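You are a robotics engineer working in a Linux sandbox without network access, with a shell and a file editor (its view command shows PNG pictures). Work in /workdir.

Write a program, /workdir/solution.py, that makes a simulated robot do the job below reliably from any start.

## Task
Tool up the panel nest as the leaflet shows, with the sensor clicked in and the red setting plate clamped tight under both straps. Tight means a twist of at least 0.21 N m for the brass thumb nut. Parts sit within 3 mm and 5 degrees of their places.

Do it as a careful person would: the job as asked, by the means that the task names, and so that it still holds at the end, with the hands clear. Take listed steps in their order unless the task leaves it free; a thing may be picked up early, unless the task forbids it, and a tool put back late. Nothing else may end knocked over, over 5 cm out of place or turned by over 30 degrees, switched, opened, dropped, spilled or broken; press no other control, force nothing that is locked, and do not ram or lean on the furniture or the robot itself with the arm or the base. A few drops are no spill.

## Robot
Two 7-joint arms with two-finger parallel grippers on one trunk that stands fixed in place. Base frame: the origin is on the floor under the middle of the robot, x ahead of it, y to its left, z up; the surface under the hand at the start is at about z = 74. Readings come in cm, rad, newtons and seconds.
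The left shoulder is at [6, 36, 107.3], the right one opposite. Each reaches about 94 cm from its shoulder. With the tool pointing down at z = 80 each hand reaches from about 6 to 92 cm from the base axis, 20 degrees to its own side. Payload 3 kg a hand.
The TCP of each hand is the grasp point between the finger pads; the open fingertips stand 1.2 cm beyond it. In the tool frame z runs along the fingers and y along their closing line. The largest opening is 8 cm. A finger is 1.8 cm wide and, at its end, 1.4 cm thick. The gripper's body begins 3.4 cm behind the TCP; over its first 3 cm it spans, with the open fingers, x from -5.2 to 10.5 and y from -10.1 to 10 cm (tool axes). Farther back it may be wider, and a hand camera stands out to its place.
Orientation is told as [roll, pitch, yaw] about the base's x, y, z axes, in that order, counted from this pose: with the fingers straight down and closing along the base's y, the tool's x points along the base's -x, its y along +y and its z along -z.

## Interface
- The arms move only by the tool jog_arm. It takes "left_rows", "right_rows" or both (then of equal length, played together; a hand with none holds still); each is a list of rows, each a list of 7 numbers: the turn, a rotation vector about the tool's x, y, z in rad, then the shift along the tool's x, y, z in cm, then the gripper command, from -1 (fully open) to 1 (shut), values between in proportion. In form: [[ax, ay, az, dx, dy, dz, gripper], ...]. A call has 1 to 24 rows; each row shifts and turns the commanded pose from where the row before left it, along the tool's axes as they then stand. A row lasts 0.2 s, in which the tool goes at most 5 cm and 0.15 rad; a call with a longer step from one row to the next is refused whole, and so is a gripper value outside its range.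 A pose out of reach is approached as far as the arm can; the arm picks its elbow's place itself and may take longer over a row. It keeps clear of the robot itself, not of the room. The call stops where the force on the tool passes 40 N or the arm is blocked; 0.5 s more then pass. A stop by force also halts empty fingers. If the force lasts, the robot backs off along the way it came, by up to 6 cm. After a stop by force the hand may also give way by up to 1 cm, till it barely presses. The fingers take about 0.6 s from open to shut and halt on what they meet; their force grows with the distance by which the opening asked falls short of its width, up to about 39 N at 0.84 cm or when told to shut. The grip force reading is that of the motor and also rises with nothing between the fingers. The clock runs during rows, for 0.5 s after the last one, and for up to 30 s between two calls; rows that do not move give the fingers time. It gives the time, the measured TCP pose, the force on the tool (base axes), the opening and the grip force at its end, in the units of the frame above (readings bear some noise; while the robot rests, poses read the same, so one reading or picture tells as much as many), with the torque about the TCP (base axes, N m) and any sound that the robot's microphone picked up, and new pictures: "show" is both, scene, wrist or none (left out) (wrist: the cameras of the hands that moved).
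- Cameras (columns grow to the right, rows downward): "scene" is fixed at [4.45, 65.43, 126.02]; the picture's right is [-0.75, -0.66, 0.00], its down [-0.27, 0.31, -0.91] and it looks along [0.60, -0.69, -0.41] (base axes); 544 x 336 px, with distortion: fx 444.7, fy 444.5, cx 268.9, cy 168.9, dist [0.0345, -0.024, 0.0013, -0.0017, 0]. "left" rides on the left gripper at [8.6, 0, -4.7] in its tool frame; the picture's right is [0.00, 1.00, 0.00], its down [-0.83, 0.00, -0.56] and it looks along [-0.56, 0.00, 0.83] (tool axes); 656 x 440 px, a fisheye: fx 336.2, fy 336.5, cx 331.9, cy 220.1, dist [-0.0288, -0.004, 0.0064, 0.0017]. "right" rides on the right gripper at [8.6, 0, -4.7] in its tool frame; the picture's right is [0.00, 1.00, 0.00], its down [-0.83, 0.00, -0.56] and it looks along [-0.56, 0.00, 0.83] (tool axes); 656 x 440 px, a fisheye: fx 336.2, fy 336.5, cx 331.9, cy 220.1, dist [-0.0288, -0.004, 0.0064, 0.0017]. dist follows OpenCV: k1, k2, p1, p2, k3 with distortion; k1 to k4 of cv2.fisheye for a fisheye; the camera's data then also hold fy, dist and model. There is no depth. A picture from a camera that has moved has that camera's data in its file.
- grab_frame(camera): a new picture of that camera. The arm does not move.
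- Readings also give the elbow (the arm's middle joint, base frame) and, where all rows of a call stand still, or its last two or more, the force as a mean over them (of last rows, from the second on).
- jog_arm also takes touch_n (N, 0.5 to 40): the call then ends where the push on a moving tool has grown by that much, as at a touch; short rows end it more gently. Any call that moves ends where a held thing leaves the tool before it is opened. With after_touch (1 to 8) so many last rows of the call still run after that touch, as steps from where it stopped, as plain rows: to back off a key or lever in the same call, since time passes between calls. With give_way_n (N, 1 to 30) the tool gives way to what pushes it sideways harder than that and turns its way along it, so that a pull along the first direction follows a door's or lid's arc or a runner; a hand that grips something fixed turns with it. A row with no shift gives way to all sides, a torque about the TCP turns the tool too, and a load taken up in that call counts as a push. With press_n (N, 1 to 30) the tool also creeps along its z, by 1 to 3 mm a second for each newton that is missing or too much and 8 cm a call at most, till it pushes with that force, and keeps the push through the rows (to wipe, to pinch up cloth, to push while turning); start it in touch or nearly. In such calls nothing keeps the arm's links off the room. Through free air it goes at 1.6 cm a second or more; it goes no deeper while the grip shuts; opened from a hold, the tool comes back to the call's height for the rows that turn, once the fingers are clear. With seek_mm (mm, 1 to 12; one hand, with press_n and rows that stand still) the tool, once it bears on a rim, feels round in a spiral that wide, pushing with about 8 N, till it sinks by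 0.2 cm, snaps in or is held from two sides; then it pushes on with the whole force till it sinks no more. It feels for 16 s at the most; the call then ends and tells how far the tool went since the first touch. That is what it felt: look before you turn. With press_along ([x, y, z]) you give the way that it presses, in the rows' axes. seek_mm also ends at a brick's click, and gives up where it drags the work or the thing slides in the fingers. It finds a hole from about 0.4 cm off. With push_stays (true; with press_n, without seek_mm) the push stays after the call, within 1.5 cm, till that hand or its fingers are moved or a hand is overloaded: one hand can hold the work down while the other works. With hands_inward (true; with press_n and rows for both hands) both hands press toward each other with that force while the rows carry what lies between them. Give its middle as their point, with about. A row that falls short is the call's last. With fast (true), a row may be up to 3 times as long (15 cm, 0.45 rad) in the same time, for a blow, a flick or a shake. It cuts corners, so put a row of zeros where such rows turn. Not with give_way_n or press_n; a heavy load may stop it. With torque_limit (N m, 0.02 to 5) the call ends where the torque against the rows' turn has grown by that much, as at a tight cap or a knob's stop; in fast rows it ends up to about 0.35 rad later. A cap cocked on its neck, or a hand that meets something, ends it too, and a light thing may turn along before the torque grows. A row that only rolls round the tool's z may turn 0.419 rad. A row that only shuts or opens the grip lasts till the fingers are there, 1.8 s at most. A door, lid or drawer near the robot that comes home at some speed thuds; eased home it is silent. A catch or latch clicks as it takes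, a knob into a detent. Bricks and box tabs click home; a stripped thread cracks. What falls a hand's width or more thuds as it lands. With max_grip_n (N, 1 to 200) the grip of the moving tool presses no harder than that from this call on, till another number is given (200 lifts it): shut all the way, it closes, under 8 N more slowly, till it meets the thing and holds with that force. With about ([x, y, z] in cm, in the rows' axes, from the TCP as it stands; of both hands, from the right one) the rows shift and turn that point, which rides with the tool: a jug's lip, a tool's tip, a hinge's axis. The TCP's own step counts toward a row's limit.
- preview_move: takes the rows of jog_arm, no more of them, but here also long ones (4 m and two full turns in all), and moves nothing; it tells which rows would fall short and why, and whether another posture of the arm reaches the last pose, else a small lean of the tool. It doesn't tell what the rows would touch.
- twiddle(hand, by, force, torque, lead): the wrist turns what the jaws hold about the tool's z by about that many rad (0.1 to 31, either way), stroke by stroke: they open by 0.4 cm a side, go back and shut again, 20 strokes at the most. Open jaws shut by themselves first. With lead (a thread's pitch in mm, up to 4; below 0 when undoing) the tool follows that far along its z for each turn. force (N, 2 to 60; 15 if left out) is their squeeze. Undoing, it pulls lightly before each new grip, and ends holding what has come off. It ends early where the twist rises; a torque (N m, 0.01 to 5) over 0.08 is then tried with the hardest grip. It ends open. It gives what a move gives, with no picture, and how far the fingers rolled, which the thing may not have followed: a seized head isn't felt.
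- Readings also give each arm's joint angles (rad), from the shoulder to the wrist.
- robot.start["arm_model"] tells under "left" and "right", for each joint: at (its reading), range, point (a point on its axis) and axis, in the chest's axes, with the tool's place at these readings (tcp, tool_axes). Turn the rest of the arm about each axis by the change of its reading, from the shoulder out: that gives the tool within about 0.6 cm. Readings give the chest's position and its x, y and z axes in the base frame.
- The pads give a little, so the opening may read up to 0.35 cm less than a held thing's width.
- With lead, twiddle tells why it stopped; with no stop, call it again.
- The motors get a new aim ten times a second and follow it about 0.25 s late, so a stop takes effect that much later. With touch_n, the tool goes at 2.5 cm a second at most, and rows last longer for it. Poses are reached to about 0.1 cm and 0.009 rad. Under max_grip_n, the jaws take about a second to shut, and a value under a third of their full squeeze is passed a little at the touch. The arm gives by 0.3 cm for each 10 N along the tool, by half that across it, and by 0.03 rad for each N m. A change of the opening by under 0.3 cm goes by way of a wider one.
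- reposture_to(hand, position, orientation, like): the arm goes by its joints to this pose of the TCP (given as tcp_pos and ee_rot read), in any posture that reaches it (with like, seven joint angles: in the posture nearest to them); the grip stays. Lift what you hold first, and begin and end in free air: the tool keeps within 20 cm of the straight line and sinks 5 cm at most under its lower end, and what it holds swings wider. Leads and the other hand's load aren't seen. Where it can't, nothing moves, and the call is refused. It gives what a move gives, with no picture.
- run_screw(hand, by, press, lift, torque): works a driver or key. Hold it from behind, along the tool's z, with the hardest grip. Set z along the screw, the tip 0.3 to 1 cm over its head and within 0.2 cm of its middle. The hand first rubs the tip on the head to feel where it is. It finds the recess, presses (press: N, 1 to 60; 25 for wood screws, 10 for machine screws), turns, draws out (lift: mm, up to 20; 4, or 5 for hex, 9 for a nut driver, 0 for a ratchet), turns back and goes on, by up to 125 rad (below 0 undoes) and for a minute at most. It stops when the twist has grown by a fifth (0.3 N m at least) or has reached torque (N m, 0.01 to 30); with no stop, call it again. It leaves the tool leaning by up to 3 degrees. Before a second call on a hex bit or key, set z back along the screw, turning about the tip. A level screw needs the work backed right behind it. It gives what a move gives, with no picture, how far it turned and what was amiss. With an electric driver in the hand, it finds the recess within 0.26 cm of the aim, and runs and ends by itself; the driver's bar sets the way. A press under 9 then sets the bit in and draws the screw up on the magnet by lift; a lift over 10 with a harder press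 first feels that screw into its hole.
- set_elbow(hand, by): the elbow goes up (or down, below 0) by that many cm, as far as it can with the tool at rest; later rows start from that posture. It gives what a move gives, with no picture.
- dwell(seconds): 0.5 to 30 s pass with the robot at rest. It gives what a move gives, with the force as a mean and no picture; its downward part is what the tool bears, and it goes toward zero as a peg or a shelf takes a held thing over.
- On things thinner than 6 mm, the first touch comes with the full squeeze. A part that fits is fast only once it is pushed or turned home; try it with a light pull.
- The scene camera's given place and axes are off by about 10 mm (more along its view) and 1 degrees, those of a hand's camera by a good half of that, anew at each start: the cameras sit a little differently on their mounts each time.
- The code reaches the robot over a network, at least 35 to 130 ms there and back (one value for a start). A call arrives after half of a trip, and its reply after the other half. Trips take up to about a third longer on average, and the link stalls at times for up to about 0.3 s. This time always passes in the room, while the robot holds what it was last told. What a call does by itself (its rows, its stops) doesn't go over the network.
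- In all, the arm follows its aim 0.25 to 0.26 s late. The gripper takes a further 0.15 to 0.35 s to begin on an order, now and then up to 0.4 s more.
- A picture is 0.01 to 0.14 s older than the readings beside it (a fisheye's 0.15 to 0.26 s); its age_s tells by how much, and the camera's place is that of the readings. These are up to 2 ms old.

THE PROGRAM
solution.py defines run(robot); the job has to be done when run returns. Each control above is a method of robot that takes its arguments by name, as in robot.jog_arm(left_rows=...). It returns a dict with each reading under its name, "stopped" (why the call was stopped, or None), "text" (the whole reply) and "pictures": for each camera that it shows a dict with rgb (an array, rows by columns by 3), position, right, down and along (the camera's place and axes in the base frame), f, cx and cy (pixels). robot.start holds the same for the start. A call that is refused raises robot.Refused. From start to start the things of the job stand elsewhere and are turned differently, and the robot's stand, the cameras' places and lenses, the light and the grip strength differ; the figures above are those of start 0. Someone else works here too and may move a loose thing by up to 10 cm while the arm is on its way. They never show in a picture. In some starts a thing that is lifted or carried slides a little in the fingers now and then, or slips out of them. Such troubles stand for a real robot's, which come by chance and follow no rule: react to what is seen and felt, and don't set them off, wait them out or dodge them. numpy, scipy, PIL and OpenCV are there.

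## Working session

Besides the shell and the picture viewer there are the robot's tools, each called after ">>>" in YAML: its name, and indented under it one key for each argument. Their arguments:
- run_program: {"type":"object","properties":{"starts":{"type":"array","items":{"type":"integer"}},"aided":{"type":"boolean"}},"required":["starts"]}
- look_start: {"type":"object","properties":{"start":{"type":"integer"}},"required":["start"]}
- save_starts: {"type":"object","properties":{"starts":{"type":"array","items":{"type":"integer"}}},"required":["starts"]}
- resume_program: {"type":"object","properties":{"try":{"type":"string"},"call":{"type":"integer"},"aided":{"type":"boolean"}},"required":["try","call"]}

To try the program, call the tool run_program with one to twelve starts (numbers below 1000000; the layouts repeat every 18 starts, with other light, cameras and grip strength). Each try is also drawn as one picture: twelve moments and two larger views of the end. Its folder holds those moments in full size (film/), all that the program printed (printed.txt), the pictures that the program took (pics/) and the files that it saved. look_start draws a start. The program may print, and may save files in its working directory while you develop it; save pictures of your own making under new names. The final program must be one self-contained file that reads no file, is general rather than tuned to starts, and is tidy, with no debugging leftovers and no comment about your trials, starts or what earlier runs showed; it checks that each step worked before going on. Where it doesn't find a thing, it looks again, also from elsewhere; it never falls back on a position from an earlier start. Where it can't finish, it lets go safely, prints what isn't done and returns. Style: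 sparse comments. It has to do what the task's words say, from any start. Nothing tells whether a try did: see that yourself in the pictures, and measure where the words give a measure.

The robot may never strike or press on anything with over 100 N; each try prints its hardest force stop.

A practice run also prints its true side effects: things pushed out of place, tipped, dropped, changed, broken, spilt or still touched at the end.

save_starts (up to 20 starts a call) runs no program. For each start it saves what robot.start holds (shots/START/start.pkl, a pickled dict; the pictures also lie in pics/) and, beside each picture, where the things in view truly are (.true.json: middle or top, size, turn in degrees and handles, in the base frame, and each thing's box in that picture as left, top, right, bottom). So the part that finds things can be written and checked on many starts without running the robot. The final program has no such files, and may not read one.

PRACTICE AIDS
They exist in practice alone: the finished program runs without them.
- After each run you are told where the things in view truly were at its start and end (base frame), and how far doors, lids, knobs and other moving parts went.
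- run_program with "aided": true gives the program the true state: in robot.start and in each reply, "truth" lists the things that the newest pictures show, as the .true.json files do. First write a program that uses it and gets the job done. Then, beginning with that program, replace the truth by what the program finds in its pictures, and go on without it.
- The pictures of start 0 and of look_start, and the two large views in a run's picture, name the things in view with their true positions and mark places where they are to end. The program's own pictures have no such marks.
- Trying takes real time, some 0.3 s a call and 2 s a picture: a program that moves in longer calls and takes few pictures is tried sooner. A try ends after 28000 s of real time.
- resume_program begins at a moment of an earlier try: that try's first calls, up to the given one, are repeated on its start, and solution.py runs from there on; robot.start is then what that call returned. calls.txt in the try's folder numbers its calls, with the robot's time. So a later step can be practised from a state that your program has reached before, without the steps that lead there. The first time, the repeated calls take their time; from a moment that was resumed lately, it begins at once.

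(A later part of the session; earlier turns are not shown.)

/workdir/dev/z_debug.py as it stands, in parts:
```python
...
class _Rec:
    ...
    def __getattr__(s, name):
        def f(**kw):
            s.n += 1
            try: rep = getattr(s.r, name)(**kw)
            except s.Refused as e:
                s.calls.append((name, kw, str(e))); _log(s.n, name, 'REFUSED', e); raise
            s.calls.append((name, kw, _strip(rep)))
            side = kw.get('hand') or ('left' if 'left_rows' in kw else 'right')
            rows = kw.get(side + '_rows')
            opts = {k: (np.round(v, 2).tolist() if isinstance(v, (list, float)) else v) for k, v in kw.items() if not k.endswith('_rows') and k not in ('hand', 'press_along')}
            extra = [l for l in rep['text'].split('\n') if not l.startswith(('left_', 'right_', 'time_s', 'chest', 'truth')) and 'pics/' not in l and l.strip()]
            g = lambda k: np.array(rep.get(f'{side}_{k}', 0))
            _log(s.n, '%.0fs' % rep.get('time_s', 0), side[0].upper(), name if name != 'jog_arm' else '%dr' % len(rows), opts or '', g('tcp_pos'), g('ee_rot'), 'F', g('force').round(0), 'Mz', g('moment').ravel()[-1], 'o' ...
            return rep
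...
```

>>> run_program:
  starts: [0,1,2,3]
  aided: true

```text
start 0: the program ran to its end; ended at 1099 s after 545 calls; force stops 1, the hardest at 40 N; side effects: none; picture: runs/008_start0/film.png
truly, at the start (base frame, cm): lifter shoe middle [56.4, 22.0, 75.2], turned 165.0 degrees; corner locator middle [66.3, 16.2, 75.4], turned -98.0 degrees; lifter shoe middle [53.2, 16.9, 75.2], turned 135.0 degrees; corner locator middle [59.7, 9.9, 75.4], turned 85.0 degrees; lifter shoe middle [49.8, -3.2, 75.2], turned 96.0 degrees; corner locator middle [88.9, 22.6, 75.4], turned 1.0 degrees; lifter shoe middle [81.1, 7.6, 75.2], turned -16.0 degrees; corner locator middle [52.1, 2.0, 75.4], turned 167.0 degrees; setting plate middle [74.4, -35.2, 75.7], turned -6.0 degrees; clamp riser middle [64.3, -27.8, 75.1], turned -135.0 degrees; strap clamp middle [51.4, -15.2, 74.5], turned -16.0 degrees; clamp riser middle [77.3, -6.8, 75.1], turned 163.0 degrees; strap clamp middle [60.5, -44.4, 74.5], turned 13.0 degrees; gloss sensor middle [75.1, 40.3, 75.0], turned -154.0 degrees; brass thumb nut middle [78.8, -21.2, 74.9], turned 123.0 degrees; brass thumb nut middle [78.3, -44.5, 74.9], turned -71.0 degrees
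truly, at the end (base frame, cm): lifter shoe middle [63.0, -8.4, 76.0], turned 166.0 degrees; corner locator middle [66.3, 16.2, 75.4], turned -98.0 degrees; corner locator middle [60.8, 0.7, 76.5], turned 90.0 degrees; lifter shoe middle [46.9, 0.7, 74.9], turned -19.0 degrees; corner locator middle [88.9, 22.6, 75.4], turned 1.0 degrees; lifter shoe middle [67.0, -1.6, 76.0], turned 5.0 degrees; corner locator middle [46.7, -7.6, 74.8], turned 135.0 degrees; setting plate middle [65.0, -5.1, 78.8], turned 90.0 degrees; clamp riser middle [65.0, -14.5, 77.1], turned 171.0 degrees; strap clamp middle [65.1, -13.0, 78.6], turned -90.0 degrees; clamp riser middle [65.0, 4.5, 77.1], turned -155.0 degrees; strap clamp middle [65.0, 2.8, 78.6], turned 90.0 degrees; gloss sensor middle [65.0, -5.0, 76.0], turned 179.0 degrees; brass thumb nut middle [65.0, 4.5, 80.0], turned 112.0 degrees; brass thumb nut middle [65.0, -14.5, 80.0], turned -98.0 degrees
68 sensor [-0.03  0.05  0.05] 0.02 0.93
86 the lifter shoe cannot be seated as it is held
122 lifter shoe [-0.42 -0.47 -0.36] 0.42 0.63
138 the lifter shoe slipped out of the fingers
174 lifter shoe [-0.03 -0.04 -0.1 ] 0.02 0.59
203 lifter shoe [-0.01 -0.05 -0.03] 0.03 0.75
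231 skip lifter shoe
248 the corner locator slipped out of the fingers
284 corner locator [-0.05  0.02 -0.11] 0.01 0.88
289 skip corner locator
293 skip corner locator
297 skip corner locator
327 setting plate [ 0.03 -0.01 -0.03] 0.01 0.95
356 clamp riser [0.04 0.01 0.08] 0.02 0.75
390 clamp riser [ 0.08  0.07 -0.01] 0.03 0.86
423 strap clamp [ 0.06  0.01 -0.07] 0.01 0.92
437 the strap clamp slipped out of the fingers
474 strap clamp [ 0.04  0.01 -0.06] 0.02 0.79
506 thumb nut [ 0.02  0.12 -0.08] 0.07 0.63
544 thumb nut [ 0.09  0.11 -0.08] 0.07 0.71

start 1: the program ran to its end; ended at 1249 s after 611 calls; force stops 1, the hardest at 40 N; side effects: none; picture: runs/008_start1/film.png
truly, at the start (base frame, cm): lifter shoe middle [73.9, 23.1, 75.2], turned -166.0 degrees; corner locator middle [75.4, 34.2, 75.4], turned 62.0 degrees; lifter shoe middle [45.0, 14.6, 75.2], turned 3.0 degrees; corner locator middle [61.9, 21.4, 75.4], turned 0.0 degrees; lifter shoe middle [74.3, 2.9, 75.2], turned 110.0 degrees; corner locator middle [39.5, 28.0, 75.4], turned 27.0 degrees; lifter shoe middle [72.3, -7.7, 75.2], turned 127.0 degrees; corner locator middle [45.3, 0.6, 75.4], turned 56.0 degrees; setting plate middle [84.1, -34.2, 75.7], turned -149.0 degrees; clamp riser middle [61.2, -41.4, 75.1], turned 162.0 degrees; strap clamp middle [60.4, -31.4, 74.5], turned 129.0 degrees; clamp riser middle [43.1, -12.2, 75.1], turned 58.0 degrees; strap clamp middle [71.3, -50.9, 74.5], turned 79.0 degrees; gloss sensor middle [56.1, 37.6, 75.0], turned 11.0 degrees; brass thumb nut middle [40.7, -30.1, 74.9], turned -110.0 degrees; brass thumb nut middle [65.2, -46.1, 74.9], turned -25.0 degrees
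truly, at the end (base frame, cm): lifter shoe middle [62.0, -6.6, 76.0], turned 121.0 degrees; corner locator middle [64.3, -15.7, 76.5], turned -90.0 degrees; lifter shoe middle [62.0, -13.4, 76.0], turned -46.0 degrees; corner locator middle [55.7, -15.7, 76.5], turned 180.0 degrees; lifter shoe middle [69.4, 0.8, 74.9], turned 114.0 degrees; corner locator middle [64.3, -4.2, 76.5], turned 0.0 degrees; lifter shoe middle [58.0, -6.5, 76.0], turned 79.0 degrees; corner locator middle [55.8, -4.2, 76.5], turned 90.0 degrees; setting plate middle [60.1, -10.0, 78.8], turned -90.0 degrees; clamp riser middle [60.1, -19.5, 77.1], turned 161.0 degrees; strap clamp middle [60.0, -2.0, 78.6], turned 90.0 degrees; clamp riser middle [60.0, -0.4, 77.1], turned 58.0 degrees; strap clamp middle [60.1, -17.9, 78.6], turned -90.0 degrees; brass thumb nut middle [60.0, -0.5, 80.0], turned -127.0 degrees; brass thumb nut middle [60.0, -19.5, 80.0], turned 18.0 degrees
67 sensor [-0.09 -0.02  0.02] 0.03 0.9
101 lifter shoe [ 0.06 -0.03 -0.07] 0.01 0.65
110 the lifter shoe is no longer where it was
116 the lifter shoe is no longer where it was
152 lifter shoe [ 0.02 -0.03 -0.07] 0.02 0.73
182 lifter shoe [ 0.   -0.08 -0.09] 0.03 0.64
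187 skip lifter shoe
221 corner locator [-0.11  0.04 -0.04] 0.04 0.91
256 corner locator [-0.08 -0.01 -0.1 ] 0.02 0.8
290 corner locator [ 0.07  0.05 -0.04] 0.05 0.84
324 corner locator [ 0.07 -0.08 -0.03] 0.01 0.88
360 setting plate [0.03 0.04 0.  ] 0.0 0.93
392 clamp riser [ 0.03  0.17 -0.1 ] 0.03 0.84
426 clamp riser [ 0.03  0.06 -0.02] 0.02 0.78
460 strap clamp [-0.02  0.11 -0.05] 0.02 0.73
492 strap clamp [ 0.    0.02 -0.09] 0.01 0.86
529 thumb nut [ 0.12 -0.03 -0.08] 0.06 0.75
549 the thumb nut slipped out of the fingers
610 thumb nut [ 0.1   0.03 -0.05] 0.06 0.72

start 2: the program ran to its end; ended at 1325 s after 588 calls; force stops 0; side effects: none; picture: runs/008_start2/film.png
truly, at the start (base frame, cm): lifter shoe middle [36.6, 27.5, 75.2], turned -23.0 degrees; corner locator middle [72.4, 26.3, 75.4], turned 11.0 degrees; lifter shoe middle [74.8, 34.0, 75.2], turned -38.0 degrees; corner locator middle [72.0, 19.4, 75.4], turned -26.0 degrees; lifter shoe middle [49.0, 6.9, 75.2], turned -12.0 degrees; corner locator middle [51.8, 41.4, 75.4], turned 23.0 degrees; lifter shoe middle [85.0, 29.3, 75.2], turned -101.0 degrees; corner locator middle [71.3, 11.7, 75.4], turned 132.0 degrees; setting plate middle [68.7, -24.6, 75.7], turned -95.0 degrees; clamp riser middle [50.4, 12.3, 75.1], turned 166.0 degrees; strap clamp middle [70.7, -49.5, 74.5], turned -147.0 degrees; clamp riser middle [47.1, -27.1, 75.1], turned 62.0 degrees; strap clamp middle [58.0, -30.3, 74.5], turned -19.0 degrees; gloss sensor middle [41.5, 32.2, 75.0], turned 116.0 degrees; brass thumb nut middle [71.1, -14.7, 74.9], turned 177.0 degrees; brass thumb nut middle [48.2, -21.5, 74.9], turned 113.0 degrees
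truly, at the end (base frame, cm): corner locator middle [55.7, 5.8, 76.5], turned 90.0 degrees; corner locator middle [64.3, 5.8, 76.5], turned 0.0 degrees; corner locator middle [64.3, -5.7, 76.5], turned -90.0 degrees; corner locator middle [55.7, -5.7, 76.5], turned -180.0 degrees; setting plate middle [60.0, 0.0, 78.8], turned -90.0 degrees; clamp riser middle [60.0, 9.5, 77.1], turned 83.0 degrees; strap clamp middle [59.9, -7.9, 78.6], turned -90.0 degrees; clamp riser middle [60.0, -9.4, 77.1], turned 126.0 degrees; strap clamp middle [60.0, 7.9, 78.6], turned 90.0 degrees; brass thumb nut middle [60.0, 9.5, 80.0], turned 163.0 degrees; brass thumb nut middle [60.0, -9.5, 80.0], turned 85.0 degrees
72 sensor [-0.03  0.07  0.08] 0.01 0.9
106 lifter shoe [-0.02  0.03 -0.04] 0.01 0.76
139 lifter shoe [ 0.    0.01 -0.1 ] 0.02 0.87
173 lifter shoe [-0.02  0.06 -0.07] 0.01 0.69
211 lifter shoe [-0.09  0.04 -0.04] 0.03 0.58
245 corner locator [-0.02 -0.   -0.05] 0.02 0.84
280 corner locator [ 0.11  0.04 -0.05] 0.02 0.91
315 corner locator [ 0.04  0.08 -0.06] 0.02 0.9
350 corner locator [ 0.01  0.05 -0.02] 0.02 0.92
384 setting plate [-0.02  0.   -0.01] 0.01 0.94
418 clamp riser [0.07 0.01 0.01] 0.03 0.79
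452 clamp riser [ 0.02  0.13 -0.04] 0.03 0.88
483 strap clamp [ 0.1   0.03 -0.08] 0.01 0.74
515 strap clamp [-0.06  0.04 -0.08] 0.0 0.9
553 thumb nut [-0.    0.06 -0.05] 0.05 0.74
587 thumb nut [-0.02  0.02 -0.07] 0.06 0.67

start 3: the program ran to its end; ended at 1053 s after 551 calls; force stops 0; side effects: none; picture: runs/008_start3/film.png
truly, at the start (base frame, cm): lifter shoe middle [39.2, 24.9, 75.2], turned 117.0 degrees; corner locator middle [46.1, 25.8, 75.4], turned 15.0 degrees; lifter shoe middle [73.9, 31.4, 75.2], turned -34.0 degrees; corner locator middle [44.2, 16.4, 75.4], turned 3.0 degrees; lifter shoe middle [45.5, 31.8, 75.2], turned -125.0 degrees; corner locator middle [74.8, 24.1, 75.4], turned -5.0 degrees; lifter shoe middle [47.0, -11.2, 75.2], turned 66.0 degrees; corner locator middle [70.6, 6.0, 75.4], turned 150.0 degrees; setting plate middle [75.4, -33.5, 75.7], turned -29.0 degrees; clamp riser middle [44.4, 2.7, 75.1], turned -30.0 degrees; strap clamp middle [56.5, -47.8, 74.5], turned 140.0 degrees; clamp riser middle [45.7, -25.0, 75.1], turned 76.0 degrees; strap clamp middle [70.9, -52.5, 74.5], turned 178.0 degrees; gloss sensor middle [71.1, -9.7, 75.0], turned -42.0 degrees; brass thumb nut middle [58.9, -29.4, 74.9], turned 85.0 degrees; brass thumb nut middle [77.0, -45.1, 74.9], turned -14.0 degrees
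truly, at the end (base frame, cm): corner locator middle [46.1, 25.8, 75.4], turned 15.0 degrees; corner locator middle [64.2, -4.2, 76.5], turned 0.0 degrees; corner locator middle [74.8, 24.1, 75.4], turned -5.0 degrees; corner locator middle [55.7, -4.2, 76.5], turned 90.0 degrees; setting plate middle [60.0, -9.9, 78.8], turned -90.0 degrees; clamp riser middle [60.0, -19.5, 77.1], turned -62.0 degrees; strap clamp middle [60.1, -2.1, 78.6], turned 90.0 degrees; clamp riser middle [60.0, -0.5, 77.1], turned 164.0 degrees; strap clamp middle [60.1, -17.9, 78.6], turned -90.0 degrees; brass thumb nut middle [56.1, -33.2, 74.9], turned -123.0 degrees; brass thumb nut middle [60.0, -0.5, 80.0], turned -37.0 degrees
72 sensor [-0.03 -0.05  0.02] 0.03 0.95
103 lifter shoe [-0.01  0.02 -0.09] 0.04 0.89
135 lifter shoe [ 0.01 -0.01 -0.05] 0.01 0.77
168 lifter shoe [ 0.04 -0.03 -0.07] 0.02 0.76
200 lifter shoe [-0.02 -0.01 -0.11] 0.03 0.91
204 skip corner locator
208 skip corner locator
242 corner locator [ 0.04 -0.03 -0.01] 0.02 0.82
278 corner locator [ 0.07  0.05 -0.02] 0.05 0.83
311 setting plate [ 0.03  0.08 -0.02] 0.01 0.83
345 clamp riser [ 0.04 -0.03 -0.02] 0.02 0.81
380 clamp riser [ 0.03 -0.02 -0.06] 0.03 0.79
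415 strap clamp [ 0.05  0.29 -0.25] 0.09 0.87
447 strap clamp [ 0.05 -0.04 -0.1 ] 0.01 0.93
465 the thumb nut slipped out of the fingers
501 thumb nut [ 0.05  0.12 -0.11] 0.06 0.54
550 thumb nut [-0.22 -0.13 -0.34] 0.19 0.0
```

```bash
cd /workdir; awk '/> fetch sensor/{f=1} f' runs/008_start2/log.txt | head -52 | cut -c1-330
```

```text
> fetch sensor ([59.99 -0.05 76.02])
> inspect [41.54 32.15 75.55]
37 82s L 7r  [45.79 25.89 85.05] [0. 0. 0.] F [ 0.  0. -0.] Mz 0.0 o 8.0 left joints allow a turn about the tool's z of: [4.712, -1.745]
38 82s L 1r {'show': 'wrist'} [45.79 25.88 85.06] [-0.  0.  0.] F [ 0. -1.  0.] Mz -0.02 o 8.0 left joints allow a turn about the tool's z of: [4.712, -1.745]
39 84s L 4r  [45.47 37.26 83.14] [-0.   0.  -0.5] F [ 0.  0. -0.] Mz -0.05 o 8.0 left joints allow a turn about the tool's z of: [4.014, -2.443]
40 84s L 1r {'show': 'wrist'} [45.47 37.22 83.15] [-0.   0.  -0.5] F [0. 0. 1.] Mz -0.02 o 8.0 left joints allow a turn about the tool's z of: [4.014, -2.443]
< inspect (v,v) 0s
> taking left sensor[41.57 32.16 75.52] t0 s0.86 f
< taking (0.64,G(p[ 0.07 -0.01  1.51] y[0.12 0.99 0.  ] z[-0.19  0.02 -0.98] w1.6 o2.8)) 2s
> pick left sensor[41.57 32.16 75.52] t0 s0.86 G(p[ 0.07 -0.01  1.51] y[0.12 0.99 0.  ] z[-0.19  0.02 -0.98] w1.6 o2.8) (v,v)
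41 88s L 3r  [41.56 32.2  80.96] [ 0.01  0.2  -0.32] F [0. 0. 1.] Mz 0.04 o 8.0 left joints allow a turn about the tool's z of: [4.189, -2.094]
42 89s L 1r  [41.64 32.14 79.27] [ 0.    0.19 -0.33] F [-0. -0. -1.] Mz -0.02 o 8.0 left joints allow a turn about the tool's z of: [4.189, -2.094]
43 91s L 3r  [41.63 32.17 79.26] [ 0.    0.19 -0.33] F [1. 0. 0.] Mz -0.02 o 2.78 left joints allow a turn about the tool's z of: [4.189, -2.094]
44 92s L 1r  [41.65 32.09 78.18] [ 0.    0.19 -0.33] F [ 0.  0. -0.] Mz 0.02 o 2.78 left joints allow a turn about the tool's z of: [4.189, -2.094]
45 92s L 1r {'show': 'wrist'} [41.64 32.1  78.18] [ 0.    0.19 -0.33] F [ 0. -0. -0.] Mz -0.03 o 2.78 left joints allow a turn about the tool's z of: [4.189, -2.094]
46 93s L 1r  [41.7  32.13 77.51] [-0.    0.2  -0.34] F [ 1. -0.  1.] Mz -0.03 o 2.78 left joints allow a turn about the tool's z of: [4.189, -2.967]
47 94s L 3r {'touch_n': 5} [41.58 32.14 76.61] [-0.    0.2  -0.32] F [ 0. -0.  1.] Mz 0.04 o 2.78 left joints allow a turn about the tool's z of: [4.189, -2.967]
48 95s L 1r  [41.68 32.17 76.46] [ 0.    0.19 -0.33] F [-0.  0. -0.] Mz 0.01 o 2.78 left joints allow a turn about the tool's z of: [4.189, -2.967]
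49 96s L 1r  [41.59 32.13 76.48] [-0.    0.2  -0.32] F [-1.  0.  0.] Mz -0.01 o 2.78 left joints allow a turn about the tool's z of: [4.189, -2.967]
50 96s L 1r  [41.65 32.18 76.46] [ 0.01  0.2  -0.33] F [ 1. -1. -1.] Mz -0.01 o 2.78 left joints allow a turn about the tool's z of: [4.189, -2.967]
51 97s L 1r  [41.64 32.17 76.45] [ 0.01  0.2  -0.32] F [-0.  0.  0.] Mz 0.0 o 2.78 left joints allow a turn about the tool's z of: [4.189, -2.967]
52 99s L 3r  [41.7  32.16 76.45] [ 0.    0.19 -0.32] F [ 0. -0.  1.] Mz -0.02 o 1.49 left joints allow a turn about the tool's z of: [4.189, -2.967]
53 100s L 3r  [41.7  32.16 76.45] [ 0.    0.19 -0.32] F [ 0. -0. -0.] Mz -0.01 o 1.49 left joints allow a turn about the tool's z of: [4.189, -2.967]
54 101s L 3r  [41.59 32.28 80.45] [-0.    0.19 -0.32] F [-0.  0. -1.] Mz 0.0 o 1.49 left joints allow a turn about the tool's z of: [4.189, -2.094]
> see_held left
55 102s L 1r {'show': 'wrist'} [41.58 32.23 80.51] [ 0.    0.19 -0.32] F [0. 1. 0.] Mz 0.02 o 1.49 left joints allow a turn about the tool's z of: [4.189, -2.094]
  held moved [ 0.05 -0.   -0.02] [-0. -1.  0.] mid [-0.01 -0.    0.94] score 1.00
< fetch left 3s
> seat left ([59.99 -0.05 76.02])
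56 103s L 1r  [41.58 32.23 80.95] [ 0.    0.19 -0.32] F [-1.  0. -1.] Mz 0.0 o 1.49 left joints allow a turn about the tool's z of: [4.189, -2.094]
57 106s L 8r  [60.24 -0.02 81.23] [-0.    0.21 -0.65] F [-0.  0. -0.] Mz -0.03 o 1.49 left joints allow a turn about the tool's z of: [4.014, -2.618]
58 107s L 1r  [60.04 -0.23 80.31] [-0.    0.21 -0.65] F [ 0. -0. -1.] Mz -0.01 o 1.49 left joints allow a turn about the tool's z of: [4.189, -2.443]
59 108s L 1r  [60.23 -0.18 79.41] [ 0.    0.21 -0.65] F [ 0.  0. -0.] Mz -0.02 o 1.49 left joints allow a turn about the tool's z of: [4.189, -2.443]
> see_held left
60 109s L 1r {'show': 'wrist'} [60.22 -0.18 79.43] [ 0.    0.21 -0.65] F [1. 0. 1.] Mz -0.01 o 1.49 left joints allow a turn about the tool's z of: [4.189, -2.443]
  held moved [ 0.06  0.   -0.04] [ 0.   0.1 -0. ] mid [ 0.05 -0.    0.9 ] score 1.00
61 110s L 1r  [60.1  -0.2  78.98] [-0.    0.21 -0.65] F [ 0. -0.  0.] Mz 0.01 o 1.49 left joints allow a turn about the tool's z of: [4.189, -2.443]
62 110s L 1r  [60.2  -0.3  78.63] [ 0.    0.21 -0.64] F [ 0. -1. -0.] Mz 0.0 o 1.49 left joints allow a turn about the tool's z of: [4.189, -2.443]
63 111s L 1r  [60.21 -0.16 78.65] [ 0.    0.21 -0.65] F [-0. -0. -0.] Mz 0.01 o 1.49 left joints allow a turn about the tool's z of: [4.014, -2.443]
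64 112s L 1r  [60.23 -0.15 78.64] [-0.    0.21 -0.65] F [ 1.  0. -0.] Mz -0.01 o 1.49 left joints allow a turn about the tool's z of: [4.014, -2.443]
65 113s L 1r  [60.11 -0.17 78.55] [-0.    0.21 -0.65] F [-1.  0. -1.] Mz 0.0 o 1.49 left joints allow a turn about the tool's z of: [4.014, -2.443]
66 113s L 1r  [60.22 -0.27 78.64] [-0.    0.2  -0.65] F [ 0.  0. -1.] Mz -0.01 o 1.49 left joints allow a turn about the tool's z of: [4.014, -2.443]
67 115s L 11r {'touch_n': 4} [60.24 -0.24 78.43] [-0.    0.2  -0.65] F [-0.  2.  0.] Mz 0.01 o 1.49 left joints allow a turn about the tool's z of: [4.014, -2.443]|stopped in row 4 (left hand): the force on the tool changed by as much as was asked; the commanded pose now lies on the row's line, as far along as the tool got
68 119s L 3r {'press_n': 22, 'seek_mm': 4} [60.23 -0.15 77.37] [ 0.    0.19 -0.65] F [-0.  1.  0.] Mz -0.01 o 1.49 left joints allow a turn about the tool's z of: [4.014, -2.443]|the left tool went since the first touch: [-0.04, 0.1, -1.0]|heard: snap|stopped in row 3 (left hand): it sank and bears again, or is held from two sid
69 121s L 8r {'press_n': 22} [60.23 -0.15 77.37] [ 0.    0.19 -0.65] F [-10.   7.  22.] Mz -0.06 o 1.49 left joints allow a turn about the tool's z of: [4.014, -2.443]
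> let_go left 2.80 4.00
70 124s L 3r  [60.23 -0.15 77.37] [ 0.    0.19 -0.65] F [ 0.  0. -0.] Mz 0.01 o 2.81 left joints allow a turn about the tool's z of: [4.014, -2.443]
71 125s L 3r  [60.29 -0.23 80.43] [ 0.    0.19 -0.64] F [ 0.  1. -0.] Mz -0.01 o 2.81 left joints allow a turn about the tool's z of: [4.189, -2.443]
< seat [59.99 -0.05 76.02] 0s
72 126s L 1r {'show': 'wrist'} [60.27 -0.25 80.46] [ 0.    0.19 -0.64] F [ 0.  0. -0.] Mz 0.0 o 2.81 left joints allow a turn about the tool's z of: [4.189, -2.443]
## sensor [-0.03  0.07  0.08] 0.01 0.9
> fetch lifter shoe ([61.99  3.35 76.02],[57.99  3.35 76.02],[57.99 -3.45 76.02],[61.99 -3.45 76.02])
```

View /workdir/runs/008_start2/film.png

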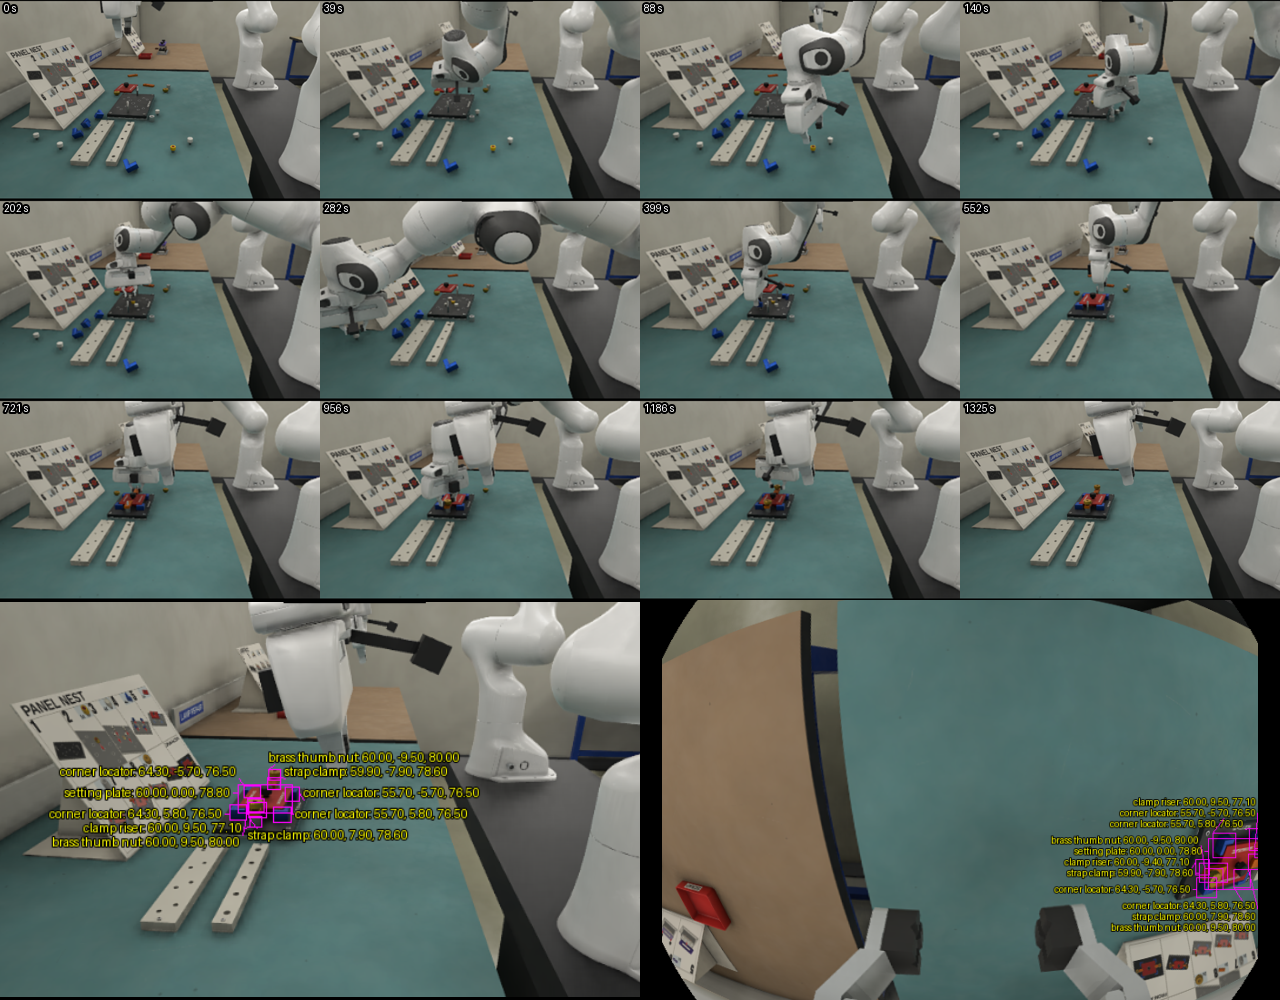

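```bash
cd /workdir && cat > dev/lg <<'E'
#!/bin/sh
# lg RUNDIR FROM TO
awk -v a=$2 -v b=$3 '/^[0-9]/{n=$1} n>=a&&n<=b' /workdir/runs/$1/log.txt | sed -E "s/(left|right) joints allow[^]]*\]\|?//; s/ \((left|right) hand\)//; s/the force on the tool changed by as much as was asked.*/TOUCH/; s/; the commanded pose now.*//; s/\{'show': 'wrist'\}/LOOK/; s/\[ +/[/g; s/ +/ /g; s/\. / /g; s/\.\]/]/g; s/-0([] ])/0\1/g; s/the (left|right) tool went since the first touch/went/"
E
chmod +x dev/lg; sed -i "s/'|'.join(extra)\[:400\]/'|'.join(extra)[:700]/; s/and 'pics\/' not in l/and 'pics\/' not in l and 'joints allow' not in l/" dev/z_debug.py
dev/lg 008_start2 541 553; echo; for s in 0 1 3; do dev/lg 008_start$s 0 999 | grep -E "twiddle" | cut -c1-420; done
```

```text
541 752s R 1r [59.94 9.5 82.25] [0 0.02 2.48] F [0 0 0] Mz 0.0 o 2.7 
542 752s R 1r [59.97 9.52 82.25] [0 0.02 2.48] F [0 1 0] Mz 0.0 o 2.7 
543 753s R 1r [59.92 9.52 82.33] [0.01 0.02 2.48] F [0 0 -2] Mz -0.01 o 2.7 
544 754s R 1r [60.03 9.37 82.3 ] [0 0.02 2.48] F [0 0 0] Mz -0.01 o 2.7 
545 756s R 14r {'touch_n': 4} [60.02 9.52 81.36] [0 0.02 2.48] F [1 0 0] Mz 0.01 o 2.69 stopped in row 8: TOUCH
546 760s R 3r {'press_n': 5, 'seek_mm': 4} [60.02 9.52 81.36] [0 0.02 2.47] F [0 0 0] Mz -0.01 o 2.69 went: [0.0, 0.0, 0.0]|stopped in row 3: it sank and bears again, or is held from two sides; the commanded pose is now the measured one
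547 828s R twiddle {'by': 30, 'force': 20, 'torque': 0.3, 'lead': 1.25} [59.96 9.56 80.97] [0.02 -0.01 -1.4 ] F [0 1 -1] Mz -0.02 o 4.17 fingers rolled: 19.548|strokes: 7
548 891s R twiddle {'by': 30, 'force': 20, 'torque': 0.3, 'lead': 1.25} [59.99 9.48 80.69] [-0.01 -0.01 -1.41] F [0 -1 0] Mz 0.02 o 4.17 fingers rolled: 15.708|strokes: 6
549 956s R twiddle {'by': 30, 'force': 20, 'torque': 0.3, 'lead': 1.25} [59.95 9.61 80.86] [0 0 2.51] F [0 0 -1] Mz -0.03 o 4.26 fingers rolled: 9.669|strokes: 7
550 1022s R twiddle {'by': 30, 'force': 20, 'torque': 0.3, 'lead': 1.25} [59.97 9.53 81.12] [0 -0.01 3.08] F [0 0 0] Mz 0.02 o 4.24 fingers rolled: 11.973|strokes: 8|stopped: the twist at the wrist rose to the torque asked for
> let_go right 4.00 4.00
551 1023s R 3r [59.97 9.53 81.12] [0 -0.01 3.08] F [0 0 0] Mz -0.01 o 3.98 
552 1024s R 3r [59.96 9.52 85.01] [0 -0.01 3.08] F [0 0 0] Mz -0.02 o 3.98 
< seat [59.99 9.45 79.12] 1s
553 1025s R 1r LOOK [59.95 9.54 85.04] [0 -0.01 3.08] F [0 0 0] Mz 0.01 o 3.98 
## thumb nut [0 0.06 -0.05] 0.05 0.74
> fetch thumb nut ([59.99 -9.55 79.12])
> inspect [48.16 -21.52 74.68]

501 747s R twiddle {'by': 30, 'force': 20, 'torque': 0.3, 'lead': 1.25} [65.03 4.41 80.98] [0 0.01 -1.44] F [0 0 0] Mz 0.0 o 4.36 stops so far: 1, the hardest at 40 N|fingers rolled: 17.802|strokes: 7
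502 809s R twiddle {'by': 30, 'force': 20, 'torque': 0.3, 'lead': 1.25} [65 4.55 80.67] [0.01 0 -1.45] F [0 0 0] Mz -0.02 o 4.29 stops so far: 1, the hardest at 40 N|fingers rolled: 15.708|strokes: 6
503 871s R twiddle {'by': 30, 'force': 20, 'torque': 0.3, 'lead': 1.25} [65.01 4.49 80.55] [0 -0.01 1.59] F [1 0 0] Mz 0.02 o 4.24 stops so far: 1, the hardest at 40 N|fingers rolled: 10.577|strokes: 6|stopped: the twist at the wrist rose to the torque asked for
539 976s R twiddle {'by': 30, 'force': 20, 'torque': 0.3, 'lead': 1.25} [65 -14.51 81.04] [-0.01 -0.01 -1.92] F [0 0 0] Mz -0.02 o 4.19 stops so far: 1, the hardest at 40 N|fingers rolled: 19.199|strokes: 7
540 1039s R twiddle {'by': 30, 'force': 20, 'torque': 0.3, 'lead': 1.25} [65 -14.48 80.73] [-0.01 0 -1.93] F [0 0 0] Mz 0.01 o 4.19 stops so far: 1, the hardest at 40 N|fingers rolled: 15.708|strokes: 6
541 1092s R twiddle {'by': 30, 'force': 20, 'torque': 0.3, 'lead': 1.25} [64.96 -14.61 80.71] [0 0.01 1.17] F [0 1 0] Mz -0.01 o 4.18 stops so far: 1, the hardest at 40 N|fingers rolled: 6.353|strokes: 6|stopped: the twist at the wrist rose to the torque asked for
523 772s R twiddle {'by': 30, 'force': 20, 'torque': 0.3, 'lead': 1.25} [59.98 -0.47 81.07] [0.01 0.01 -1.75] F [0 0 0] Mz -0.01 o 4.18 stops so far: 1, the hardest at 40 N|fingers rolled: 17.104|strokes: 6
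524 832s R twiddle {'by': 30, 'force': 20, 'torque': 0.3, 'lead': 1.25} [60 -0.51 80.66] [0 0 -1.59] F [1 0 0] Mz 0.0 o 4.19 stops so far: 1, the hardest at 40 N|fingers rolled: 15.533|strokes: 6
525 892s R twiddle {'by': 30, 'force': 20, 'torque': 0.3, 'lead': 1.25} [60.01 -0.48 80.69] [0 -0.01 0.66] F [0 0 0] Mz 0.0 o 4.17 stops so far: 1, the hardest at 40 N|fingers rolled: 11.362|strokes: 6
526 954s R twiddle {'by': 30, 'force': 20, 'torque': 0.3, 'lead': 1.25} [60.02 -0.49 80.98] [0 0 -0.4] F [0 1 0] Mz 0.0 o 4.17 stops so far: 1, the hardest at 40 N|fingers rolled: 10.489|strokes: 8
605 1116s R twiddle {'by': 30, 'force': 20, 'torque': 0.3, 'lead': 1.25} [60.02 -19.46 80.91] [0 -0.01 -2.01] F [0 0 0] Mz -0.01 o 4.2 stops so far: 1, the hardest at 40 N|fingers rolled: 16.406|strokes: 6
606 1175s R twiddle {'by': 30, 'force': 20, 'torque': 0.3, 'lead': 1.25} [60 -19.48 80.68] [-0.01 -0.02 -2.01] F [1 0 0] Mz 0.01 o 4.2 stops so far: 1, the hardest at 40 N|fingers rolled: 15.708|strokes: 6
607 1243s R twiddle {'by': 30, 'force': 20, 'torque': 0.3, 'lead': 1.25} [60.02 -19.46 80.65] [0 0.01 0.42] F [0 -1 1] Mz 0.01 o 4.23 stops so far: 1, the hardest at 40 N|fingers rolled: 9.687|strokes: 8|stopped: the twist at the wrist rose to the torque asked for
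495 747s R twiddle {'by': 30, 'force': 20, 'torque': 0.3, 'lead': 1.25} [60.01 -0.43 80.92] [-0.01 0 -1.72] F [0 0 0] Mz 0.0 o 4.19 fingers rolled: 19.024|strokes: 7
496 810s R twiddle {'by': 30, 'force': 20, 'torque': 0.3, 'lead': 1.25} [60.01 -0.47 80.68] [-0.01 0 -1.73] F [0 0 0] Mz 0.02 o 4.19 fingers rolled: 15.708|strokes: 6
497 880s R twiddle {'by': 30, 'force': 20, 'torque': 0.3, 'lead': 1.25} [59.96 -0.72 80.83] [-0.01 -0.01 -1.73] F [0 0 0] Mz 0.01 o 4.18 fingers rolled: 15.708|strokes: 7
498 952s R twiddle {'by': 30, 'force': 20, 'torque': 0.3, 'lead': 1.25} [59.93 -0.58 80.92] [0.01 0.01 1 ] F [0 0 1] Mz -0.03 o 4.38 fingers rolled: 10.908|strokes: 7
547 1046s R twiddle {'by': 30, 'force': 20, 'torque': 0.3, 'lead': 1.25} [58.92 -19.55 81.59] [-0.39 -0.43 0.78] F [0 0 0] Mz 0.03 o 0.0 fingers rolled: 2.443|strokes: 2|stopped: the grip shut on nothing
```

```bash
cd /workdir && for s in 0 1 2 3; do echo == $s; dev/lg 008_start$s 0 999 | grep -E "held moved|went|heard|##|passed|stopped" | grep -v twiddle | sed -E 's/^([0-9]+) .* Mz [-0-9.]+ /\1 /; s/stopped in row [0-9]+: //; s/it sank and bears again.*/SANK/; s/held moved/h/' | cut -c1-150 | awk '{printf "%s ", $0} /##/{print ""}' ; done | head -44
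```

```text
== 0
 h [-0.05 0 0.05] [0 -1.1 0 ] mid [-0.03 0 0.92] score 1.00  h [0.06 0 0.17] [0 -0.5 0 ] mid [0.03 0 1.09] score 1.00 64 o 1.45 heard: snap|TOUCH ## sensor [-0.03 0.05 0.05] 0.02 0.93 
 h [0.75 0 -0.62] [0 -5.1 0 ] mid [0.78 0 0.17] score 1.00 ## the lifter shoe cannot be seated as it is held 
 h [-0.01 0 -0.01] [0 -2.1 0 ] mid [-0.14 0 0.93] score 1.00  h [0.03 0 -0.02] [0 -0.2 0 ] mid [-0.11 0 0.92] score 1.00 119 o 1.57 TOUCH ## lifter shoe [-0.42 -0.47 -0.36] 0.42 0.63 
138 o 0.04 the held thing left the tool; the commanded pose is now the measured one ## the lifter shoe slipped out of the fingers 
 h [-0.08 0 0.04] [0 -1.9 0 ] mid [-0.1 0 0.73] score 1.00  h [0.07 0 -0.04] [0 0 0] mid [-0.03 0 0.69] score 1.00 171 o 1.55 TOUCH ## lifter shoe [-0.03 -0.04 -0.1 ] 0.02 0.59 
 h [-0.13 0 -0.02] [0 -1.8 0 ] mid [-0.15 0 0.76] score 1.00  h [0.03 0 -0.03] [0 -1 0] mid [-0.12 0 0.73] score 1.00 200 o 1.56 TOUCH ## lifter shoe [-0.01 -0.05 -0.03] 0.03 0.75 
## skip lifter shoe 
 h [-0.09 0 0.05] [0 -1.5 -0.1] mid [-1.6 0.45 0.67] score 1.00 248 o 0.0 the held thing left the tool; the commanded pose is now the measured one ## the corner locator slipped out of the fingers 
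 h [0.18 0 -0.16] [-0.3 0.5 1.2] mid [-0.19 -0.45 0.89] score 1.00  h [-0.11 0 0.06] [0.2 0.8 -1 ] mid [-0.3 -0.45 0.94] score 1.00 280 o 2.93 TOUCH 281 o 2.93 went: [-0.07, 0.01, -0.89]|SANK ## corner locator [-0.05 0.02 -0.11] 0.01 0.88 
## skip corner locator 
## skip corner locator 
## skip corner locator 
 h [0 0 -0.01] [0 0 -0.1] mid [-0.02 0 2.32] score 1.00  h [0.02 0 -0.01] [0 0 0] mid [0 0 2.3] score 1.00 324 o 2.56 TOUCH ## setting plate [0.03 -0.01 -0.03] 0.01 0.95 
 h [0.02 0 0 ] [0 -1.1 0 ] mid [-0.02 0 -0.22] score 1.00  h [0.01 0 0 ] [0 0.4 0 ] mid [-0.01 0 -0.22] score 1.00 352 o 1.91 TOUCH 353 o 1.91 went: [-0.04, -0.08, 0.0]|SANK ## clamp riser [0.04 0.01 0.08] 0.02 0.75 
 h [-0.02 0 -0.02] [0 -0.8 0 ] mid [0 0 -0.35] score 1.00  h [-0.05 0 0.02] [0 0.2 0 ] mid [-0.04 0 -0.33] score 1.00 386 o 1.9 TOUCH 387 o 1.86 went: [-0.06, 0.08, -4.46]|SANK ## clamp riser [0.08 0.07 -0.01] 0.03 0.86 
 h [-0.06 0 0.02] [0 -0.3 0 ] mid [-0.31 0 0.94] score 1.00  h [0.08 0 -0.05] [0 0 0] mid [-0.23 0 0.9 ] score 1.00 420 o 1.92 TOUCH ## strap clamp [0.06 0.01 -0.07] 0.01 0.92 
## the strap clamp slipped out of the fingers 
454 o 3.2 stops so far: 1, the hardest at 40 N|the force on the tool passed its limit at 40 N (the readings are from after the stop); the commanded po  h [-0.09 0 0.05] [0 -0.4 0 ] mid [0.12 0 0.95] score 1.00  h [0.03 0 -0.02] [0 -0.1 0 ] mid [0.15 0 0.93] score 1.00 ## strap clamp [0.04 0.01 -0.06] 0.02 0.79 
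 h [0.07 0 -0.04] [0 0 0] mid [0.1 0 0.72] score 1.00  h [-0.02 0 0.01] [0 -0.8 0 ] mid [0.08 0 0.72] score 1.00 499 o 2.76 stops so far: 1, the hardest at 40 N|TOUCH 500 o 2.77 went: [0.0, 0.0, 0.0]|stops so far: 1, the hardest at 40 N|SANK ## thumb nut [0.02 0.12 -0.08] 0.07 0.63 
 h [0.12 0 -0.06] [0 -0.8 0 ] mid [0.14 0 0.7 ] score 1.00  h [0 0 0] [0 -0.4 0 ] mid [0.15 0 0.69] score 1.00 537 o 2.65 stops so far: 1, the hardest at 40 N|TOUCH 538 o 2.65 went: [-0.04, -0.1, -0.55]|stops so far: 1, the hardest at 40 N|SANK ## thumb nut [0.09 0.11 -0.08] 0.07 0.71 
== 1
23 o 8.01 stops so far: 1, the hardest at 40 N|the force on the tool passed its limit at 40 N (the readings are from after the stop); the commanded po  h [-0.11 0 0.08] [0 -1.5 0 ] mid [-0.1 0 0.92] score 1.00  h [0.05 0 -0.04] [0 -0.6 0 ] mid [-0.05 0 0.88] score 1.00 63 o 1.47 heard: snap|stops so far: 1, the hardest at 40 N|TOUCH ## sensor [-0.09 -0.02 0.02] 0.03 0.9 
 h [0.12 0 -0.06] [0 -2.8 0 ] mid [0.2 0 0.72] score 1.00  h [-0.08 0 0.08] [0 0.5 0 ] mid [0.12 0 0.8 ] score 1.00 97 o 1.6 stops so far: 1, the hardest at 40 N|TOUCH 98 o 1.6 went: [-0.08, 0.01, -1.0]|stops so far: 1, the hardest at 40 N|SANK ## lifter shoe [0.06 -0.03 -0.07] 0.01 0.65 
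## the lifter shoe is no longer where it was 
## the lifter shoe is no longer where it was 
 h [-0.09 0 0.07] [0 -2.6 0 ] mid [-0.15 0 0.82] score 1.00  h [0.13 0 -0.08] [0 0.7 0 ] mid [-0.03 0 0.74] score 1.00 148 o 1.61 stops so far: 1, the hardest at 40 N|TOUCH 149 o 1.61 went: [0.02, 0.11, -1.01]|stops so far: 1, the hardest at 40 N|SANK ## lifter shoe [0.02 -0.03 -0.07] 0.02 0.73 
 h [-0.09 0 0.04] [0 -2.1 0 ] mid [-0.1 0 0.82] score 1.00  h [0.05 0 -0.03] [0 -1.4 0 ] mid [-0.05 0 0.79] score 1.00 178 o 1.6 stops so far: 1, the hardest at 40 N|TOUCH 179 o 1.6 went: [-0.04, -0.07, -1.08]|stops so far: 1, the hardest at 40 N|SANK ## lifter shoe [0 -0.08 -0.09] 0.03 0.64 
## skip lifter shoe 
 h [0.11 0 -0.08] [0.1 1.9 -0.3] mid [-0.26 0.45 0.95] score 1.00  h [0.13 0 -0.08] [-0.2 0.4 1 ] mid [-0.12 0.45 0.88] score 1.00 217 o 2.92 stops so far: 1, the hardest at 40 N|TOUCH 218 o 2.92 went: [-0.4, 0.03, -1.03]|stops so far: 1, the hardest at 40 N|SANK ## corner locator [-0.11 0.04 -0.04] 0.04 0.91 
 h [-0.18 0 0.07] [0 -0.8 -0.3] mid [-1.54 -0.45 0.55] score 1.00  h [0.2 0 0.03] [0 5.1 0.1] mid [-1.34 -0.45 0.59] score 1.00 253 o 1.16 stops so far: 1, the hardest at 40 N|TOUCH ## corner locator [-0.08 -0.01 -0.1 ] 0.02 0.8 
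 h [0.22 0 -0.16] [0 0.9 1 ] mid [-0.01 0.45 0.98] score 1.00  h [0.04 0 -0.03] [0 0.3 -1.4] mid [0.02 0.45 0.95] score 1.00 286 o 2.92 stops so far: 1, the hardest at 40 N|TOUCH 287 o 2.92 went: [0.0, 0.34, -0.98]|stops so far: 1, the hardest at 40 N|SANK ## corner locator [0.07 0.05 -0.04] 0.05 0.84 
 h [0.06 0 -0.11] [0 2.4 0.3] mid [-0.31 0.45 0.92] score 1.00  h [0.19 0 -0.11] [0 -0.9 -0.1] mid [-0.12 0.45 0.81] score 1.00 320 o 2.95 stops so far: 1, the hardest at 40 N|TOUCH 321 o 2.95 went: [0.28, -0.01, -0.99]|stops so far: 1, the hardest at 40 N|SANK ## corner locator [0.07 -0.08 -0.03] 0.01 0.88 
 h [-0.05 0 0.02] [0 0.3 0.3] mid [-0.06 0 2.36] score 1.00  h [0.03 0 -0.02] [0 -0.4 0.1] mid [-0.03 0 2.34] score 1.00 357 o 2.56 stops so far: 1, the hardest at 40 N|TOUCH ## setting plate [0.03 0.04 0 ] 0.0 0.93 
 h [-0.07 0 0.02] [0 -0.5 0 ] mid [-0.06 0 -0.2 ] score 1.00  h [0.02 0 -0.01] [0 -0.5 0 ] mid [-0.04 0 -0.22] score 1.00 388 o 1.9 stops so far: 1, the hardest at 40 N|TOUCH 389 o 1.89 went: [0.05, 0.04, -0.03]|stops so far: 1, the hardest at 40 N|SANK ## clamp riser [0.03 0.17 -0.1 ] 0.03 0.84 
 h [-0.06 0 -0.01] [0 -0.4 0 ] mid [-0.03 0 -0.3 ] score 1.00  h [-0.04 0 0.03] [0 0 0] mid [-0.07 0 -0.27] score 1.00 422 o 1.92 stops so far: 1, the hardest at 40 N|TOUCH 423 o 1.9 went: [0.09, 0.08, -0.01]|stops so far: 1, the hardest at 40 N|SANK ## clamp riser [0.03 0.06 -0.02] 0.02 0.78 
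 h [0 0 0] [0 0 0] mid [0.28 0 0.77] score 1.00  h [0 0 0.12] [0 -3.9 0 ] mid [0.28 0 0.89] score 1.00 457 o 1.95 stops so far: 1, the hardest at 40 N|TOUCH ## strap clamp [-0.02 0.11 -0.05] 0.02 0.73 
 h [-0.06 0 0 ] [0 -0.3 0 ] mid [-0.28 0 0.93] score 1.00  h [0.03 0 -0.01] [0 0 0] mid [-0.25 0 0.93] score 1.00 489 o 1.93 stops so far: 1, the hardest at 40 N|TOUCH ## strap clamp [0 0.02 -0.09] 0.01 0.86 
 h [0.06 0 -0.01] [0 -0.4 0 ] mid [0.03 0 0.74] score 1.00  h [-0.01 0 0.01] [0 0.3 0 ] mid [0.02 0 0.75] score 1.00 521 o 2.74 stops so far: 1, the hardest at 40 N|TOUCH 522 o 2.69 went: [-0.02, 0.01, -0.01]|stops so far: 1, the hardest at 40 N|SANK ## thumb nut [0.12 -0.03 -0.08] 0.06 0.75 
 h [0.09 0 -0.04] [0 -0.4 0 ] mid [0.08 0 0.71] score 1.00 ## the thumb nut slipped out of the fingers 
 h [0.01 0 0.01] [0 1.3 0 ] mid [0.06 0 0.77] score 1.00  h [0.01 0 -0.01] [0 -0.4 0 ] mid [0.08 0 0.75] score 1.00 603 o 2.71 stops so far: 1, the hardest at 40 N|TOUCH 604 o 2.68 went: [0.0, -0.01, -0.01]|stops so far: 1, the hardest at 40 N|SANK ## thumb nut [0.1 0.03 -0.05] 0.06 0.72 
== 2
 h [0.05 0 -0.02] [0 -1 0] mid [-0.01 0 0.94] score 1.00  h [0.06 0 -0.04] [0 0.1 0 ] mid [0.05 0 0.9 ] score 1.00 67 o 1.49 TOUCH 68 o 1.49 went: [-0.04, 0.1, -1.0]|heard: snap|SANK ## sensor [-0.03 0.07 0.08] 0.01 0.9 
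 h [0.06 0 -0.07] [0 -2 0] mid [0.07 0 0.72] score 1.00  h [-0.05 0 0.04] [0 -0.9 0 ] mid [0.03 0 0.76] score 1.00 102 o 1.63 TOUCH 103 o 1.63 went: [-0.09, 0.03, -0.02]|SANK ## lifter shoe [-0.02 0.03 -0.04] 0.01 0.76 
```

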